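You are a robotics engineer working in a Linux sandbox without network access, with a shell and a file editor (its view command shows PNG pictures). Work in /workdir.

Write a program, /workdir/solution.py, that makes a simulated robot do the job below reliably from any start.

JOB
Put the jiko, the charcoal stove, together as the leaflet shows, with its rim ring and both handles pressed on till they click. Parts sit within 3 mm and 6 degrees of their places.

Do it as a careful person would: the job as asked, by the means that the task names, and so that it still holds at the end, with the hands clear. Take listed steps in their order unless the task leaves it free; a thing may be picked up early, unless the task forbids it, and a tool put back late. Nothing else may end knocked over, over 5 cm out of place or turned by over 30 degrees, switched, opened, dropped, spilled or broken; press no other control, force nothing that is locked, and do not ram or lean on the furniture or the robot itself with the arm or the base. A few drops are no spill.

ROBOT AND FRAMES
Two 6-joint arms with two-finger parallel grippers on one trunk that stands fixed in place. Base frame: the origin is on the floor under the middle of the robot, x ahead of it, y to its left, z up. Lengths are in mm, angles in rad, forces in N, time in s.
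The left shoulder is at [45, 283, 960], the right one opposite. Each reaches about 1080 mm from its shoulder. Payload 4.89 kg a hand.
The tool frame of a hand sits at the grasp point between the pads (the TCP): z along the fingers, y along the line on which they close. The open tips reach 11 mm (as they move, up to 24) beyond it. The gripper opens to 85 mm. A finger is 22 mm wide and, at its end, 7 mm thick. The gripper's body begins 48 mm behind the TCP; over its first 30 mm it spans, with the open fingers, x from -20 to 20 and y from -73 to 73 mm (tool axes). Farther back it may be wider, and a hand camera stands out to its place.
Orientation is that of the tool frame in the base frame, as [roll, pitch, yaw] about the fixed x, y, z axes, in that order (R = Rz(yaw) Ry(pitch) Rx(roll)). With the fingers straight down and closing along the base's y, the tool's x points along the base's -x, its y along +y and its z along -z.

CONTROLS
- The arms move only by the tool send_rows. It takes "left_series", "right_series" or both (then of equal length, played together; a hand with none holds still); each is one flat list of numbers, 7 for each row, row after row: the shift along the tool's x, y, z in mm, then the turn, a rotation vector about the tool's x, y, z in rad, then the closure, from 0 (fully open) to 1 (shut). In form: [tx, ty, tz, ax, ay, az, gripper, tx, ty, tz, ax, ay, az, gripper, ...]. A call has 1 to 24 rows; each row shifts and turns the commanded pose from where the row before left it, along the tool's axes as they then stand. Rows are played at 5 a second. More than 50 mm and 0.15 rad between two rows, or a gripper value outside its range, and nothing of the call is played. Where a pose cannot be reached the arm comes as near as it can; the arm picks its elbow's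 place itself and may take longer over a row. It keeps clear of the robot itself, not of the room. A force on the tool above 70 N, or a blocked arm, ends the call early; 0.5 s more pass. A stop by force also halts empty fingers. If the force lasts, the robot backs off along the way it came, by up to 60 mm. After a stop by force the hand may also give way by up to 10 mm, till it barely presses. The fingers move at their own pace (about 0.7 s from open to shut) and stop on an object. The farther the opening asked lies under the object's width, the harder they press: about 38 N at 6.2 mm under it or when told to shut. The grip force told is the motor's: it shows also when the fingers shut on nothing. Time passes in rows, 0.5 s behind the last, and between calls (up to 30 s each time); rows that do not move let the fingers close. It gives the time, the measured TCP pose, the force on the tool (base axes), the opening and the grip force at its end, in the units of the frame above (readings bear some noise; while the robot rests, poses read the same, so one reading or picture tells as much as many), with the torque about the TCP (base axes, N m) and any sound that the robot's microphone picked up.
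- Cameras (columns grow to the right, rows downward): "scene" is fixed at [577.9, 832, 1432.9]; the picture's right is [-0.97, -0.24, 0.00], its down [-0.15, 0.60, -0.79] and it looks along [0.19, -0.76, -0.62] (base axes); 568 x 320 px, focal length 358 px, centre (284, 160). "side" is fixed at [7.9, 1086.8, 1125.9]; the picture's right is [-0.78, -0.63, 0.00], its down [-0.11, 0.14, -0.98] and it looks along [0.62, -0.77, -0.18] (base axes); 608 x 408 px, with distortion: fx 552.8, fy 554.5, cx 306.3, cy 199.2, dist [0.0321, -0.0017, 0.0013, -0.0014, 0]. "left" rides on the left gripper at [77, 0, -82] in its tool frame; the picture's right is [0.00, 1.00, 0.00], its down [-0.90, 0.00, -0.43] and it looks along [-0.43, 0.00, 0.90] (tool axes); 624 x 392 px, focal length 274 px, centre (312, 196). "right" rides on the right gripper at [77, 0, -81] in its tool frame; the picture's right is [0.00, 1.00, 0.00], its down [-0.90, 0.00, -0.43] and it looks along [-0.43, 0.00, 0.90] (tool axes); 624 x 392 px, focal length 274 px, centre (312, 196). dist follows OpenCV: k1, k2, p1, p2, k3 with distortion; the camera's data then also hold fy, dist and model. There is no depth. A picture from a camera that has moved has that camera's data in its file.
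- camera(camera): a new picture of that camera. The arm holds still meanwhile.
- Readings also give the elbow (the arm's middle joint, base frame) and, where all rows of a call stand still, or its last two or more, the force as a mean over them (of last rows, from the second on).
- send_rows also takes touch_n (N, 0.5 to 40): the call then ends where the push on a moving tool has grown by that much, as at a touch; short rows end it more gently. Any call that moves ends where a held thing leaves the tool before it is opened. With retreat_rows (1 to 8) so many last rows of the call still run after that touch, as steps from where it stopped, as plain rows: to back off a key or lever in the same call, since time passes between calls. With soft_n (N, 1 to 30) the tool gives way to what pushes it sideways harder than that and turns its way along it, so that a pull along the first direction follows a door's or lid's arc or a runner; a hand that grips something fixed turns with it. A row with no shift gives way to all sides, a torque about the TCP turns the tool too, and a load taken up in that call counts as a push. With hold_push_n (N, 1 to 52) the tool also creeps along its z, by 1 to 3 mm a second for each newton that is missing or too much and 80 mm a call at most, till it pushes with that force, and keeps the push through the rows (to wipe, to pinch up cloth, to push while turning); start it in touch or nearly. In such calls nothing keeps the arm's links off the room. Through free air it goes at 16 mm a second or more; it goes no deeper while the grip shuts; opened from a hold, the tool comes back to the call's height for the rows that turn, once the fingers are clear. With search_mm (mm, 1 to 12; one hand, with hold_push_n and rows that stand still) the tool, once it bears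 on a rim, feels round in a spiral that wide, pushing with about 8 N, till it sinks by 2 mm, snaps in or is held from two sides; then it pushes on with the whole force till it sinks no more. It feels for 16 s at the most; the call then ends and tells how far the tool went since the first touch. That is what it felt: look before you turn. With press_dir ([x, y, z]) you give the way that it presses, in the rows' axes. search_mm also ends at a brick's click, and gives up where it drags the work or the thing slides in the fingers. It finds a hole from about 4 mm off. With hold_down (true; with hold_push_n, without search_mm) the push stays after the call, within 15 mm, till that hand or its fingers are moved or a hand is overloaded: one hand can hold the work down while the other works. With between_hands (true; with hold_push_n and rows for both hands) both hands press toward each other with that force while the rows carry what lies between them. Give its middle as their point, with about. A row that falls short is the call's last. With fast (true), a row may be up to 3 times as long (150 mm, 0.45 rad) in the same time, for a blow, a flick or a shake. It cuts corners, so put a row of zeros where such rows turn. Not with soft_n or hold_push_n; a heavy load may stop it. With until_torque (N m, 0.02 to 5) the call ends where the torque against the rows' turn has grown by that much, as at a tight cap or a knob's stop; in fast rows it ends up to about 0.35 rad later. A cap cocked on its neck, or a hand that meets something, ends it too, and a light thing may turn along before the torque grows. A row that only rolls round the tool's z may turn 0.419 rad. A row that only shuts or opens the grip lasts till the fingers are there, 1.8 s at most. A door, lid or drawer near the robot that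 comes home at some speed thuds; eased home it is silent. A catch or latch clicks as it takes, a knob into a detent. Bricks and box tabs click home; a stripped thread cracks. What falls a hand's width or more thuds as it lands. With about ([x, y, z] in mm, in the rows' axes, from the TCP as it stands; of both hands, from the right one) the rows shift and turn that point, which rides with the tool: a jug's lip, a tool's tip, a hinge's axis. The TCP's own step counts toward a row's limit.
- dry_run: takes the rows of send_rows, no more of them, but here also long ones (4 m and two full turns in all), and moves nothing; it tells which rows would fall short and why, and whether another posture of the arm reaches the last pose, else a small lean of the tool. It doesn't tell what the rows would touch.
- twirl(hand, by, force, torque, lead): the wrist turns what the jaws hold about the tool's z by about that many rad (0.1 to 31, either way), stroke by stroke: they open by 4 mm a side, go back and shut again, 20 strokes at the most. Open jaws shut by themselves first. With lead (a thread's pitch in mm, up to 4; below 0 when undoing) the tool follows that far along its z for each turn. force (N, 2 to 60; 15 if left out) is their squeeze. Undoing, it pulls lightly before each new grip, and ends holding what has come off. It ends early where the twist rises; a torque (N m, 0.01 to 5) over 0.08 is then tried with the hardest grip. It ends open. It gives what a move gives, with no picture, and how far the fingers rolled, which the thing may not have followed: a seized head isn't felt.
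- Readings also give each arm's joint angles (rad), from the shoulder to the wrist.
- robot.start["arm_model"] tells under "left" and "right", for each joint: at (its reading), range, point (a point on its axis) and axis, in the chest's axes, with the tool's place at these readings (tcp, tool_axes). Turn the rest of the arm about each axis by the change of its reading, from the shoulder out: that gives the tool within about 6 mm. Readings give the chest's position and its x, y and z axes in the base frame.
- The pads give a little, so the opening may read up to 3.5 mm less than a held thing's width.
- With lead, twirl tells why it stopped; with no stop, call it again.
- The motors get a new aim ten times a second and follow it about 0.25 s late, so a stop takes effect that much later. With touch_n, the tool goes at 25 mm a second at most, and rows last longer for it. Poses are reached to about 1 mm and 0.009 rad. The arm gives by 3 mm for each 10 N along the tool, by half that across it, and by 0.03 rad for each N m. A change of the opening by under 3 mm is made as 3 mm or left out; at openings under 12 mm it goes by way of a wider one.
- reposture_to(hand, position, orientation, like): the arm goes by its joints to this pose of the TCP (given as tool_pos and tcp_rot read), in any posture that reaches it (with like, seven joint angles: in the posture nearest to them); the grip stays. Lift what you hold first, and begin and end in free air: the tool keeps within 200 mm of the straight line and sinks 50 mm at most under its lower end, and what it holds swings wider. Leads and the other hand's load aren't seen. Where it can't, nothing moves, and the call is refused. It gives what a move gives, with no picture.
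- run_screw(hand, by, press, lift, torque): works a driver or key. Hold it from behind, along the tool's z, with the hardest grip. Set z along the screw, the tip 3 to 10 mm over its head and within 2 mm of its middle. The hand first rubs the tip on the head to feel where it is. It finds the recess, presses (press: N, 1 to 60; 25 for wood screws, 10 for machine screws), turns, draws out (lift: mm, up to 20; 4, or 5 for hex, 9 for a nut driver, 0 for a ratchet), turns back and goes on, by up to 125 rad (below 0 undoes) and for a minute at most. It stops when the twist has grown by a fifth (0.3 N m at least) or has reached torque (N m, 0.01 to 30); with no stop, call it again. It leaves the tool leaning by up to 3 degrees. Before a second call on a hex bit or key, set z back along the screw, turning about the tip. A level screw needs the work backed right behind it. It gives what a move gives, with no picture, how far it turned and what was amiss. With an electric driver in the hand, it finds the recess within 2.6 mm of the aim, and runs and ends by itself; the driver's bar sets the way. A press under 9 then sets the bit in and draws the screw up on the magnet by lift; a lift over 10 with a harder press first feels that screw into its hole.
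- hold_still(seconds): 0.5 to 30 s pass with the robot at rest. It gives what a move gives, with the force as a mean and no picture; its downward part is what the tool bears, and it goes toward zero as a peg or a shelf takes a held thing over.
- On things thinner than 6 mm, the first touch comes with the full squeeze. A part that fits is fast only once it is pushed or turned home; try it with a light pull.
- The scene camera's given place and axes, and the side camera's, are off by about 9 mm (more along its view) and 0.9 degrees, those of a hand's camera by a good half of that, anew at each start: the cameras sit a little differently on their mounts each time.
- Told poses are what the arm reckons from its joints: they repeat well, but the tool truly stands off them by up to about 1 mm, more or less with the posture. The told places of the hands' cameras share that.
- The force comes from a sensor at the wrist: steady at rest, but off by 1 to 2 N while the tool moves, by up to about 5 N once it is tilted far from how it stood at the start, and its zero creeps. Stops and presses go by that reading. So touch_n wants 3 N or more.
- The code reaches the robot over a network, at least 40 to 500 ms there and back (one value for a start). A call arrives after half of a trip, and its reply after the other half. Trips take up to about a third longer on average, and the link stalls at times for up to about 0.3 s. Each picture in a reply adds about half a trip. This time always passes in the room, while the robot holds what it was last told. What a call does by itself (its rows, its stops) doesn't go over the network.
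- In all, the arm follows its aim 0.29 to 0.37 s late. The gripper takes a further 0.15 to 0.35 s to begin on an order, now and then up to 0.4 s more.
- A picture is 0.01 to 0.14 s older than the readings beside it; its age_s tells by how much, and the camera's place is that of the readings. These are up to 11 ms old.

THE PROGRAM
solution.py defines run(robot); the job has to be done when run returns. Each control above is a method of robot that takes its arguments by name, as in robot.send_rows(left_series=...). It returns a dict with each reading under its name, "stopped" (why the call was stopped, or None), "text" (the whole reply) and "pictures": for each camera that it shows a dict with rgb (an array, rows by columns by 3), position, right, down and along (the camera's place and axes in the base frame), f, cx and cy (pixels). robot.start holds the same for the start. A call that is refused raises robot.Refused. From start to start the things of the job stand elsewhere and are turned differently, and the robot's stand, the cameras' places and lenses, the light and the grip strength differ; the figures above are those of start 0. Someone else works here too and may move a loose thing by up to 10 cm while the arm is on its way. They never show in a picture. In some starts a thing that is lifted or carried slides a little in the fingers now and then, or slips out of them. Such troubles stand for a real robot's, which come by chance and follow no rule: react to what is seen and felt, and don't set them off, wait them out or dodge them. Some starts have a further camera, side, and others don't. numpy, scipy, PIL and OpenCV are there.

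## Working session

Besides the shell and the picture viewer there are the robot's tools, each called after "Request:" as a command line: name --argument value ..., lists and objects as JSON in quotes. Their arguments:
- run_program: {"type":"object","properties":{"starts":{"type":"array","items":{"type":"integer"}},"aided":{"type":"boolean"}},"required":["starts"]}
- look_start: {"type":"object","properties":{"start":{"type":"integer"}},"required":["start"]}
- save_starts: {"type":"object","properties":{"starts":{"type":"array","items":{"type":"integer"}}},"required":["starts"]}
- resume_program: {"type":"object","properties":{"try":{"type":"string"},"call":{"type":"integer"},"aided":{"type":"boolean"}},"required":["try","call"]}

Start 0 reads:
t: 0.0
left_tool_pos: [624.3, 225.3, 1014.7]
left_tcp_rot: [-3.142, 0.001, -3.142]
left_force: [0.0, 0.0, 0.0]
left_wrist_torque: [0.0, 0.0, 0.0]
left_width: 85.3
left_gripper_force: 0.0
left_joint angles: [0.105, 0.255, 0.0, 1.614, 1.868, 1.571, 0.106]
left_elbow: [165.0, 402.0, 1370.9]
right_tool_pos: [532.1, -176.0, 1062.3]
right_tcp_rot: [-3.142, -0.002, 3.141]
right_force: [0.0, 0.0, 0.0]
right_wrist_torque: [0.0, 0.0, 0.0]
right_width: 85.3
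right_gripper_force: 0.1
right_joint angles: [0.222, 0.072, 0.0, 1.703, 1.773, 1.571, 0.222]
right_elbow: [88.1, -406.1, 1384.1]
chest position: [-0.0, 0.1, 960.0]
chest axes: [[1.0, 0.0, 0.0], [0.0, 1.0, 0.0], [0.0, 0.0, 1.0]]
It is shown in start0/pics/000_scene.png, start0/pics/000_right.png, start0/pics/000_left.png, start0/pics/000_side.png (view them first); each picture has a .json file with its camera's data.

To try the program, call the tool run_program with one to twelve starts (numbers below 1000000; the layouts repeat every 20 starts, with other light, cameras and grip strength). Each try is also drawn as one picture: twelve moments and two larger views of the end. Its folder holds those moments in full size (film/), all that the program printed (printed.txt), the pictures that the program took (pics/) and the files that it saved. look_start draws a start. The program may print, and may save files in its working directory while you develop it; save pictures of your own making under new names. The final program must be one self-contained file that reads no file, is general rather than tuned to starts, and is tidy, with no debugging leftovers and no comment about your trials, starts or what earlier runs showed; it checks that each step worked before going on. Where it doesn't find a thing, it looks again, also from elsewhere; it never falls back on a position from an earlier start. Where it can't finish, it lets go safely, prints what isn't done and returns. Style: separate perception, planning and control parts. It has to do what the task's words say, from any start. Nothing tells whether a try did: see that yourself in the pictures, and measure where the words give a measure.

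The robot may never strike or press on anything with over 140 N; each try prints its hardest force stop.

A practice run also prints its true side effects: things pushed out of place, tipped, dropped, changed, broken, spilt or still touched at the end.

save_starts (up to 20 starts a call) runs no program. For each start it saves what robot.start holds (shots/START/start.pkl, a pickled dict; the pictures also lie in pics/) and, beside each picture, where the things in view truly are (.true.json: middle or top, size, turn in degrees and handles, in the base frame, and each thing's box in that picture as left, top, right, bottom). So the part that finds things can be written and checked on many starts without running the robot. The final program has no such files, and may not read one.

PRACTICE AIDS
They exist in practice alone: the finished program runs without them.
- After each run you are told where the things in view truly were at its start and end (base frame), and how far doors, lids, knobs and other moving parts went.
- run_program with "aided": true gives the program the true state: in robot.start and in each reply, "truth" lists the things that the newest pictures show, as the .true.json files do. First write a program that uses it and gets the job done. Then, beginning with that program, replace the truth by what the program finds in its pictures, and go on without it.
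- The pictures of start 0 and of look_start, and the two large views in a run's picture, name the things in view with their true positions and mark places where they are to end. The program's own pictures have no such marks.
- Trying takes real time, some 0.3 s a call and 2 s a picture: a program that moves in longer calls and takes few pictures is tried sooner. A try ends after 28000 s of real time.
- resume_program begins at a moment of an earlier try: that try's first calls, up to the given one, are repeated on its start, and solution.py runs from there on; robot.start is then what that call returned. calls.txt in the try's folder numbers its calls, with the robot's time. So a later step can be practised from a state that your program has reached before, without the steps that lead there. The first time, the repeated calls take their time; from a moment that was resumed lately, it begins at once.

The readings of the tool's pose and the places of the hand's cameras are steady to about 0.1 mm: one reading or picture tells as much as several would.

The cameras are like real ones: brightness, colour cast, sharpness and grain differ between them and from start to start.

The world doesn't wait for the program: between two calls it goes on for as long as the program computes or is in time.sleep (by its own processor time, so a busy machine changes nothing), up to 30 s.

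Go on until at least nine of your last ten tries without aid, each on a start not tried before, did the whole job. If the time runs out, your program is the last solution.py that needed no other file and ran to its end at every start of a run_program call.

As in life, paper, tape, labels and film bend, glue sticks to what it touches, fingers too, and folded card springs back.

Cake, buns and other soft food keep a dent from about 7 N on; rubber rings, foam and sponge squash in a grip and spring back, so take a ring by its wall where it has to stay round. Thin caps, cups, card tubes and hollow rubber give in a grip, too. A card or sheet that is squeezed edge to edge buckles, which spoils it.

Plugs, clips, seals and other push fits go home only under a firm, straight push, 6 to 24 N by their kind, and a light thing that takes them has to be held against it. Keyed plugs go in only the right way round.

```bash
cd /workdir; ls -laR . | head -50; cat start0/pics/*.json; nproc; free -g; python3 -V
```

```text
.:
total 16
drwxr-xr-x  4 agent agent 4096 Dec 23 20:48 .
drwxr-xr-x 22 root  root  4096 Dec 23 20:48 ..
drwxr-xr-x  2 agent agent 4096 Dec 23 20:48 pics
drwxr-xr-x  3 agent agent 4096 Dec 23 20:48 start0

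./pics:
total 8
drwxr-xr-x 2 agent agent 4096 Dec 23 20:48 .
drwxr-xr-x 4 agent agent 4096 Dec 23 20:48 ..

./start0:
total 12
drwxr-xr-x 3 agent agent 4096 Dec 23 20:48 .
drwxr-xr-x 4 agent agent 4096 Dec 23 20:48 ..
drwxr-xr-x 2 agent agent 4096 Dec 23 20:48 pics

./start0/pics:
total 1332
drwxr-xr-x 2 agent agent   4096 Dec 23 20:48 .
drwxr-xr-x 3 agent agent   4096 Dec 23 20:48 ..
-rw-r--r-- 1 agent agent    194 Jan  1  1970 000_left.json
-rw-r--r-- 1 agent agent 329686 Jan  1  1970 000_left.png
-rw-r--r-- 1 agent agent    194 Jan  1  1970 000_right.json
-rw-r--r-- 1 agent agent 324062 Jan  1  1970 000_right.png
-rw-r--r-- 1 agent agent    196 Jan  1  1970 000_scene.json
-rw-r--r-- 1 agent agent 299336 Jan  1  1970 000_scene.png
-rw-r--r-- 1 agent agent    273 Jan  1  1970 000_side.json
-rw-r--r-- 1 agent agent 373160 Jan  1  1970 000_side.png
{"position": [547.1, 226.1, 1096.2], "right": [-0.0012, 1.0, -0.0001], "down": [0.9027, 0.0011, 0.4302], "along": [0.4302, 0.0004, -0.9027], "f": 273.8, "cx": 312.0, "cy": 196.0, "age_s": 0.053}{"position": [455.3, -176.9, 1144.0], "right": [-0.0009, 1.0, 0.0004], "down": [0.9029, 0.0007, 0.4299], "along": [0.4299, 0.0008, -0.9029], "f": 273.8, "cx": 312.0, "cy": 196.0, "age_s": 0.029}{"position": [577.9, 832.0, 1432.9], "right": [-0.9697, -0.2444, 0.0], "down": [-0.1512, 0.5999, -0.7857], "along": [0.192, -0.7618, -0.6187], "f": 357.9, "cx": 284.0, "cy": 160.0, "age_s": 0.103}{"position": [7.9, 1086.8, 1125.9], "right": [-0.7804, -0.6253, 0.0], "down": [-0.11, 0.1373, -0.9844], "along": [0.6156, -0.7682, -0.1759], "f": 552.8, "cx": 306.3, "cy": 199.2, "fy": 554.5, "dist": [0.0321, -0.0017, 0.0013, -0.0014, 0], "model": "radial", "age_s": 0.053}2
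               total        used        free      shared  buff/cache   available
Mem:               3           0           3           0           0           3
Swap:              0           0           0
Python 3.13.15
```

View /workdir/start0/pics/000_scene.png

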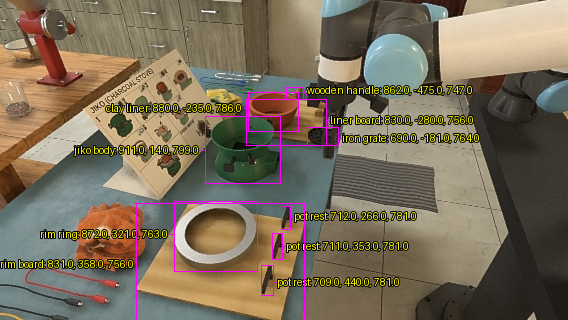

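View /workdir/start0/pics/000_right.png

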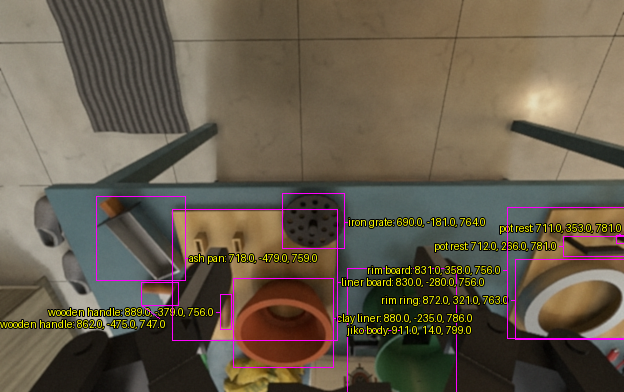

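View /workdir/start0/pics/000_left.png

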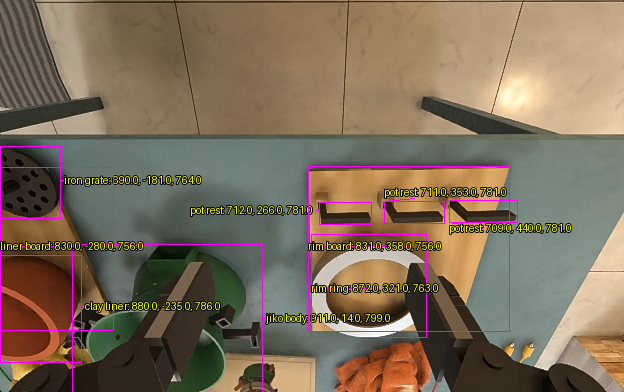

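View /workdir/start0/pics/000_side.png

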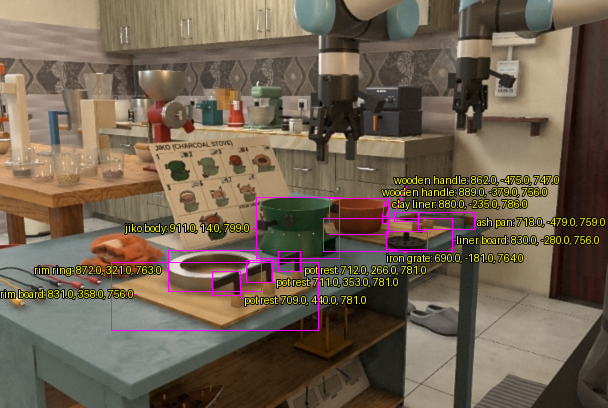

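Request:
save_starts --starts '[0,1,2,3,4,5,6,7,8,9,10,11,12,13,14,15,16,17,18,19]'

```text
shots/0: start.pkl, pics/000_scene.true.json, pics/000_right.true.json, pics/000_left.true.json, pics/000_side.true.json
shots/1: start.pkl, pics/000_scene.true.json, pics/000_right.true.json, pics/000_left.true.json, pics/000_side.true.json
shots/2: start.pkl, pics/000_scene.true.json, pics/000_right.true.json, pics/000_left.true.json, pics/000_side.true.json
shots/3: start.pkl, pics/000_scene.true.json, pics/000_right.true.json, pics/000_left.true.json, pics/000_side.true.json
shots/4: start.pkl, pics/000_scene.true.json, pics/000_right.true.json, pics/000_left.true.json, pics/000_side.true.json
shots/5: start.pkl, pics/000_scene.true.json, pics/000_right.true.json, pics/000_left.true.json, pics/000_side.true.json
shots/6: start.pkl, pics/000_scene.true.json, pics/000_right.true.json, pics/000_left.true.json, pics/000_side.true.json
shots/7: start.pkl, pics/000_scene.true.json, pics/000_right.true.json, pics/000_left.true.json, pics/000_side.true.json
shots/8: start.pkl, pics/000_scene.true.json, pics/000_right.true.json, pics/000_left.true.json, pics/000_side.true.json
shots/9: start.pkl, pics/000_scene.true.json, pics/000_right.true.json, pics/000_left.true.json, pics/000_side.true.json
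shots/10: start.pkl, pics/000_scene.true.json, pics/000_right.true.json, pics/000_left.true.json, pics/000_side.true.json
shots/11: start.pkl, pics/000_scene.true.json, pics/000_right.true.json, pics/000_left.true.json, pics/000_side.true.json
shots/12: start.pkl, pics/000_scene.true.json, pics/000_right.true.json, pics/000_left.true.json, pics/000_side.true.json
shots/13: start.pkl, pics/000_scene.true.json, pics/000_right.true.json, pics/000_left.true.json, pics/000_side.true.json
shots/14: start.pkl, pics/000_scene.true.json, pics/000_right.true.json, pics/000_left.true.json, pics/000_side.true.json
shots/15: start.pkl, pics/000_scene.true.json, pics/000_right.true.json, pics/000_left.true.json, pics/000_side.true.json
shots/16: start.pkl, pics/000_scene.true.json, pics/000_right.true.json, pics/000_left.true.json, pics/000_side.true.json
shots/17: start.pkl, pics/000_scene.true.json, pics/000_right.true.json, pics/000_left.true.json, pics/000_side.true.json
shots/18: start.pkl, pics/000_scene.true.json, pics/000_right.true.json, pics/000_left.true.json, pics/000_side.true.json
shots/19: start.pkl, pics/000_scene.true.json, pics/000_right.true.json, pics/000_left.true.json, pics/000_side.true.json
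```

```bash
cd /workdir; ls -R shots/0; for c in scene right left side; do echo $c; cat shots/0/pics/000_$c.true.json; echo; done; python3 -c "
import pickle
d=pickle.load(open('shots/0/start.pkl','rb'))
for k,v in d.items():
    if k=='pictures':
        for c,p in v.items():
            print(c,{a:(b if a!='rgb' else b.shape) for a,b in p.items()})
    else: print(k,repr(v))
"; pip list 2>/dev/null
```

```text
shots/0:
pics
start.pkl

shots/0/pics:
000_left.json
000_left.png
000_left.true.json
000_right.json
000_right.png
000_right.true.json
000_scene.json
000_scene.png
000_scene.true.json
000_side.json
000_side.png
000_side.true.json
scene
{"time_s": 0.0, "things": [{"name": "jiko body", "centre": [911.0, 14.0, 799.0], "size": [267.0, 223.0, 118.0], "yaw": -89.0, "tilt": 0, "foot_top_z": [740.0, 858.0], "box": [205, 116, 280, 183]}, {"name": "ash pan", "centre": [718.0, -479.0, 759.0], "size": [66.0, 167.0, 38.0], "yaw": -65.0, "tilt": 0, "foot_top_z": [740.0, 778.0]}, {"name": "clay liner", "centre": [880.0, -235.0, 786.0], "size": [175.0, 175.0, 75.0], "yaw": -90.0, "tilt": 0, "foot_top_z": [749.0, 824.0], "box": [248, 92, 298, 131]}, {"name": "iron grate", "centre": [690.0, -181.0, 764.0], "size": [106.0, 106.0, 30.0], "yaw": -5.0, "tilt": 0, "foot_top_z": [749.0, 779.0], "box": [307, 127, 338, 145]}, {"name": "pot rest", "centre": [709.0, 440.0, 781.0], "size": [60.0, 8.0, 65.0], "yaw": -89.0, "tilt": 1, "foot_top_z": [748.0, 814.0], "box": [261, 265, 273, 295]}, {"name": "pot rest", "centre": [711.0, 353.0, 781.0], "size": [60.0, 8.0, 65.0], "yaw": -89.0, "tilt": 1, "foot_top_z": [748.0, 814.0], "box": [272, 233, 282, 259]}, {"name": "pot rest", "centre": [712.0, 266.0, 781.0], "size": [60.0, 8.0, 65.0], "yaw": -89.0, "tilt": 1, "foot_top_z": [748.0, 814.0], "box":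 [281, 206, 290, 229]}, {"name": "rim ring", "centre": [872.0, 321.0, 763.0], "size": [195.0, 195.0, 28.0], "yaw": 108.0, "tilt": 0, "foot_top_z": [749.0, 777.0], "box": [174, 201, 257, 271]}, {"name": "wooden handle", "centre": [889.0, -379.0, 756.0], "size": [20.0, 80.0, 62.0], "yaw": 81.0, "tilt": 81, "foot_top_z": [741.0, 770.0]}, {"name": "wooden handle", "centre": [862.0, -475.0, 747.0], "size": [20.0, 80.0, 62.0], "yaw": -7.0, "tilt": 81, "foot_top_z": [732.0, 761.0], "box": [286, 87, 303, 99]}, {"name": "rim board", "centre": [831.0, 358.0, 756.0], "size": [270.0, 320.0, 33.0], "yaw": -89.0, "tilt": 0, "foot_top_z": [740.0, 773.0], "box": [136, 203, 304, 320]}, {"name": "liner board", "centre": [830.0, -280.0, 756.0], "size": [280.0, 320.0, 33.0], "yaw": -90.0, "tilt": 0, "foot_top_z": [740.0, 773.0], "box": [246, 99, 326, 145]}]}
right
{"time_s": 0.0, "things": [{"name": "jiko body", "centre": [911.0, 14.0, 799.0], "size": [267.0, 223.0, 118.0], "yaw": -89.0, "tilt": 0, "foot_top_z": [740.0, 858.0], "box": [347, 268, 456, 392]}, {"name": "ash pan", "centre": [718.0, -479.0, 759.0], "size": [66.0, 167.0, 38.0], "yaw": -65.0, "tilt": 0, "foot_top_z": [740.0, 778.0], "box": [96, 196, 185, 280]}, {"name": "clay liner", "centre": [880.0, -235.0, 786.0], "size": [175.0, 175.0, 75.0], "yaw": -90.0, "tilt": 0, "foot_top_z": [749.0, 824.0], "box": [233, 278, 333, 367]}, {"name": "iron grate", "centre": [690.0, -181.0, 764.0], "size": [106.0, 106.0, 30.0], "yaw": -5.0, "tilt": 0, "foot_top_z": [749.0, 779.0], "box": [282, 193, 344, 248]}, {"name": "pot rest", "centre": [709.0, 440.0, 781.0], "size": [60.0, 8.0, 65.0], "yaw": -89.0, "tilt": 1, "foot_top_z": [748.0, 814.0]}, {"name": "pot rest", "centre": [711.0, 353.0, 781.0], "size": [60.0, 8.0, 65.0], "yaw": -89.0, "tilt":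 1, "foot_top_z": [748.0, 814.0], "box": [616, 235, 624, 243]}, {"name": "pot rest", "centre": [712.0, 266.0, 781.0], "size": [60.0, 8.0, 65.0], "yaw": -89.0, "tilt": 1, "foot_top_z": [748.0, 814.0], "box": [563, 236, 624, 256]}, {"name": "rim ring", "centre": [872.0, 321.0, 763.0], "size": [195.0, 195.0, 28.0], "yaw": 108.0, "tilt": 0, "foot_top_z": [749.0, 777.0], "box": [515, 259, 624, 339]}, {"name": "wooden handle", "centre": [889.0, -379.0, 756.0], "size": [20.0, 80.0, 62.0], "yaw": 81.0, "tilt": 81, "foot_top_z": [741.0, 770.0], "box": [220, 294, 231, 329]}, {"name": "wooden handle", "centre": [862.0, -475.0, 747.0], "size": [20.0, 80.0, 62.0], "yaw": -7.0, "tilt": 81, "foot_top_z": [732.0, 761.0], "box": [141, 282, 178, 305]}, {"name": "rim board", "centre": [831.0, 358.0, 756.0], "size": [270.0, 320.0, 33.0], "yaw": -89.0, "tilt": 0, "foot_top_z": [740.0, 773.0], "box": [507, 207, 624, 338]}, {"name": "liner board", "centre": [830.0, -280.0, 756.0], "size": [280.0, 320.0, 33.0], "yaw": -90.0, "tilt": 0, "foot_top_z": [740.0, 773.0], "box": [172, 209, 337, 340]}]}
left
{"time_s": 0.0, "things": [{"name": "jiko body", "centre": [911.0, 14.0, 799.0], "size": [267.0, 223.0, 118.0], "yaw": -89.0, "tilt": 0, "foot_top_z": [740.0, 858.0], "box": [72, 244, 262, 392]}, {"name": "ash pan", "centre": [718.0, -479.0, 759.0], "size": [66.0, 167.0, 38.0], "yaw": -65.0, "tilt": 0, "foot_top_z": [740.0, 778.0]}, {"name": "clay liner", "centre": [880.0, -235.0, 786.0], "size": [175.0, 175.0, 75.0], "yaw": -90.0, "tilt": 0, "foot_top_z": [749.0, 824.0], "box": [0, 255, 81, 362]}, {"name": "iron grate", "centre": [690.0, -181.0, 764.0], "size": [106.0, 106.0, 30.0], "yaw": -5.0, "tilt": 0, "foot_top_z": [749.0, 779.0], "box": [0, 146, 60, 218]}, {"name": "pot rest", "centre": [709.0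, 440.0, 781.0], "size": [60.0, 8.0, 65.0], "yaw": -89.0, "tilt": 1, "foot_top_z": [748.0, 814.0], "box": [449, 200, 517, 222]}, {"name": "pot rest", "centre": [711.0, 353.0, 781.0], "size": [60.0, 8.0, 65.0], "yaw": -89.0, "tilt": 1, "foot_top_z": [748.0, 814.0], "box": [384, 201, 444, 223]}, {"name": "pot rest", "centre": [712.0, 266.0, 781.0], "size": [60.0, 8.0, 65.0], "yaw": -89.0, "tilt": 1, "foot_top_z": [748.0, 814.0], "box": [319, 202, 371, 224]}, {"name": "rim ring", "centre": [872.0, 321.0, 763.0], "size": [195.0, 195.0, 28.0], "yaw": 108.0, "tilt": 0, "foot_top_z": [749.0, 777.0], "box": [311, 234, 426, 337]}, {"name": "wooden handle", "centre": [889.0, -379.0, 756.0], "size": [20.0, 80.0, 62.0], "yaw": 81.0, "tilt": 81, "foot_top_z": [741.0, 770.0]}, {"name": "wooden handle", "centre": [862.0, -475.0, 747.0], "size": [20.0, 80.0, 62.0], "yaw": -7.0, "tilt": 81, "foot_top_z": [732.0, 761.0]}, {"name": "rim board", "centre": [831.0, 358.0, 756.0], "size": [270.0, 320.0, 33.0], "yaw": -89.0, "tilt": 0, "foot_top_z": [740.0, 773.0], "box": [308, 166, 509, 331]}, {"name": "liner board", "centre": [830.0, -280.0, 756.0], "size": [280.0, 320.0, 33.0], "yaw": -90.0, "tilt": 0, "foot_top_z": [740.0, 773.0], "box": [0, 167, 113, 330]}]}
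side
{"time_s": 0.0, "things": [{"name": "jiko body", "centre": [911.0, 14.0, 799.0], "size": [267.0, 223.0, 118.0], "yaw": -89.0, "tilt": 0, "foot_top_z": [740.0, 858.0], "box": [256, 197, 339, 258]}, {"name": "ash pan", "centre": [718.0, -479.0, 759.0], "size": [66.0, 167.0, 38.0], "yaw": -65.0, "tilt": 0, "foot_top_z": [740.0, 778.0], "box": [418, 212, 474, 229]}, {"name": "clay liner", "centre": [880.0, -235.0, 786.0], "size": [175.0, 175.0, 75.0], "yaw": -90.0, "tilt": 0, "foot_top_z": [749.0, 824.0], "box": [329, 198, 388, 234]}, {"name": "iron grate", "centre": [690.0, -181.0, 764.0], "size": [106.0, 106.0, 30.0], "yaw": -5.0, "tilt": 0, "foot_top_z": [749.0, 779.0], "box": [386, 231, 427, 249]}, {"name": "pot rest", "centre": [709.0, 440.0, 781.0], "size": [60.0, 8.0, 65.0], "yaw": -89.0, "tilt": 1, "foot_top_z": [748.0, 814.0], "box": [212, 271, 240, 295]}, {"name": "pot rest", "centre": [711.0, 353.0, 781.0], "size": [60.0, 8.0, 65.0], "yaw": -89.0, "tilt": 1, "foot_top_z": [748.0, 814.0], "box": [246, 260, 272, 282]}, {"name": "pot rest", "centre": [712.0, 266.0, 781.0], "size": [60.0, 8.0, 65.0], "yaw": -89.0, "tilt": 1, "foot_top_z": [748.0, 814.0], "box": [278, 251, 300, 271]}, {"name": "rim ring", "centre": [872.0, 321.0, 763.0], "size": [195.0, 195.0, 28.0], "yaw": 108.0, "tilt": 0, "foot_top_z": [749.0, 777.0], "box": [168, 250, 261, 291]}, {"name": "wooden handle", "centre": [889.0, -379.0, 756.0], "size": [20.0, 80.0, 62.0], "yaw": 81.0, "tilt": 81, "foot_top_z": [741.0, 770.0], "box": [382, 216, 389, 223]}, {"name": "wooden handle", "centre": [862.0, -475.0, 747.0], "size": [20.0, 80.0, 62.0], "yaw": -7.0, "tilt": 81, "foot_top_z": [732.0, 761.0], "box": [394, 212, 418, 221]}, {"name": "rim board", "centre": [831.0, 358.0, 756.0], "size": [270.0, 320.0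, 33.0], "yaw": -89.0, "tilt": 0, "foot_top_z": [740.0, 773.0], "box": [111, 262, 318, 330]}, {"name": "liner board", "centre": [830.0, -280.0, 756.0], "size": [280.0, 320.0, 33.0], "yaw": -90.0, "tilt": 0, "foot_top_z": [740.0, 773.0], "box": [323, 218, 452, 251]}]}
stopped None
text 't: 0.0\nleft_tool_pos: [624.3, 225.3, 1014.7]\nleft_tcp_rot: [-3.142, 0.001, -3.142]\nleft_force: [0.0, 0.0, 0.0]\nleft_wrist_torque: [0.0, 0.0, 0.0]\nleft_width: 85.3\nleft_gripper_force: 0.0\nleft_joint angles: [0.105, 0.255, 0.0, 1.614, 1.868, 1.571, 0.106]\nleft_elbow: [165.0, 402.0, 1370.9]\nright_tool_pos: [532.1, -176.0, 1062.3]\nright_tcp_rot: [-3.142, -0.002, 3.141]\nright_force: [0.0, 0.0, 0.0]\nright_wrist_torque: [0.0, 0.0, 0.0]\nright_width: 85.3\nright_gripper_force: 0.1\nright_joint angles: [0.222, 0.072, 0.0, 1.703, 1.773, 1.571, 0.222]\nright_elbow: [88.1, -406.1, 1384.1]\nchest position: [-0.0, 0.1, 960.0]\nchest axes: [[1.0, 0.0, 0.0], [0.0, 1.0, 0.0], [0.0, 0.0, 1.0]]'
t 0.0
left_tool_pos [624.3, 225.3, 1014.7]
left_tcp_rot [-3.142, 0.001, -3.142]
left_force [0.0, 0.0, 0.0]
left_wrist_torque [0.0, 0.0, 0.0]
left_width 85.3
left_gripper_force 0.0
left_joint angles [0.105, 0.255, 0.0, 1.614, 1.868, 1.571, 0.106]
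left_elbow [165.0, 402.0, 1370.9]
right_tool_pos [532.1, -176.0, 1062.3]
right_tcp_rot [-3.142, -0.002, 3.141]
right_force [0.0, 0.0, 0.0]
right_wrist_torque [0.0, 0.0, 0.0]
right_width 85.3
right_gripper_force 0.1
right_joint angles [0.222, 0.072, 0.0, 1.703, 1.773, 1.571, 0.222]
right_elbow [88.1, -406.1, 1384.1]
chest position [-0.0, 0.1, 960.0]
chest axes [[1.0, 0.0, 0.0], [0.0, 1.0, 0.0], [0.0, 0.0, 1.0]]
scene {'position': array([ 577.9,  832. , 1432.9]), 'right': array([-0.9697, -0.2444,  0.    ]), 'down': array([-0.1512,  0.5999, -0.7857]), 'along': array([ 0.192 , -0.7618, -0.6187]), 'f': 357.9, 'cx': 284.0, 'cy': 160.0, 'age_s': 0.103, 'rgb': (320, 568, 3)}
right {'position': array([ 455.3, -176.9, 1144. ]), 'right': array([-9.e-04,  1.e+00,  4.e-04]), 'down': array([9.029e-01, 7.000e-04, 4.299e-01]), 'along': array([ 4.299e-01,  8.000e-04, -9.029e-01]), 'f': 273.8, 'cx': 312.0, 'cy': 196.0, 'age_s': 0.029, 'rgb': (392, 624, 3)}
left {'position': array([ 547.1,  226.1, 1096.2]), 'right': array([-1.2e-03,  1.0e+00, -1.0e-04]), 'down': array([0.9027, 0.0011, 0.4302]), 'along': array([ 4.302e-01,  4.000e-04, -9.027e-01]), 'f': 273.8, 'cx': 312.0, 'cy': 196.0, 'age_s': 0.053, 'rgb': (392, 624, 3)}
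side {'position': array([   7.9, 1086.8, 1125.9]), 'right': array([-0.7804, -0.6253,  0.    ]), 'down': array([-0.11  ,  0.1373, -0.9844]), 'along': array([ 0.6156, -0.7682, -0.1759]), 'f': 552.8, 'cx': 306.3, 'cy': 199.2, 'fy': 554.5, 'dist': array([ 0.0321, -0.0017,  0.0013, -0.0014,  0.    ]), 'model': 'radial', 'age_s': 0.053, 'rgb': (408, 608, 3)}
arm_model {'left': {'at': [0.10559, 0.25412, 0.0, 1.61373, 1.86715, 1.57097, 0.10559], 'range': [[-2.96706, 2.96706], [-1.65806, 1.95477], [0.0, 0.0], [0.03491, 2.86234], [-1.15192, 4.76475], [-2.96706, 2.96706], [-3.05433, 3.05433]], 'point': [[60.0, 420.0, 0.0], [45.5, 282.8, 0.0], [45.5, 282.8, 0.0], [165.5, 401.8, 411.4], [538.2, 362.3, 296.7], [524.9, 236.0, 296.7], [624.2, 225.5, 196.6]], 'axis': [[0.0, 0.0, -1.0], [0.1054, 0.9944, 0.0], [0.0, 0.0, 0.0], [0.1054, 0.9944, 0.0], [-0.1054, -0.9944, 0.0], [0.9944, -0.1054, -0.0006], [0.0006, -0.0002, 1.0]], 'slides': [False, False, False, False, False, False, False], 'tcp': [624.2, 225.5, 54.6], 'tool_axes': [[-1.0, -0.0001, 0.0006], [-0.0001, 1.0, 0.0002], [-0.0006, 0.0002, -1.0]]}, 'right': {'at': [0.22166, 0.07173, 0.0, 1.70292, 1.77395, 1.5701, 0.22201], 'range': [[-2.96706, 2.96706], [-1.65806, 1.95477], [0.0, 0.0], [0.03491, 2.86234], [-1.15192, 4.76475], [-2.96706, 2.96706], [-3.05433, 3.05433]], 'point': [[60.0, -420.0, 0.0], [29.7, -285.4, 0.0], [29.7, -285.4, 0.0], [88.2, -406.5, 423.9], [462.7, -322.1, 344.5], [434.8, -198.2, 344.5], [532.2, -176.1, 244.4]], 'axis': [[0.0, 0.0, 1.0], [-0.2199, 0.9755, 0.0], [0.0, 0.0, 0.0], [-0.2199, 0.9755, 0.0], [0.2199, -0.9755, 0.0], [-0.9755, -0.2199, 0.0008], [-0.0009, 0.0006, -1.0]], 'slides': [False, False, False, False, False, False, False], 'tcp': [532.1, -176.0, 102.4], 'tool_axes': [[-1.0, 0.0003, 0.0009], [0.0003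, 1.0, 0.0006], [-0.0009, 0.0006, -1.0]]}}
```

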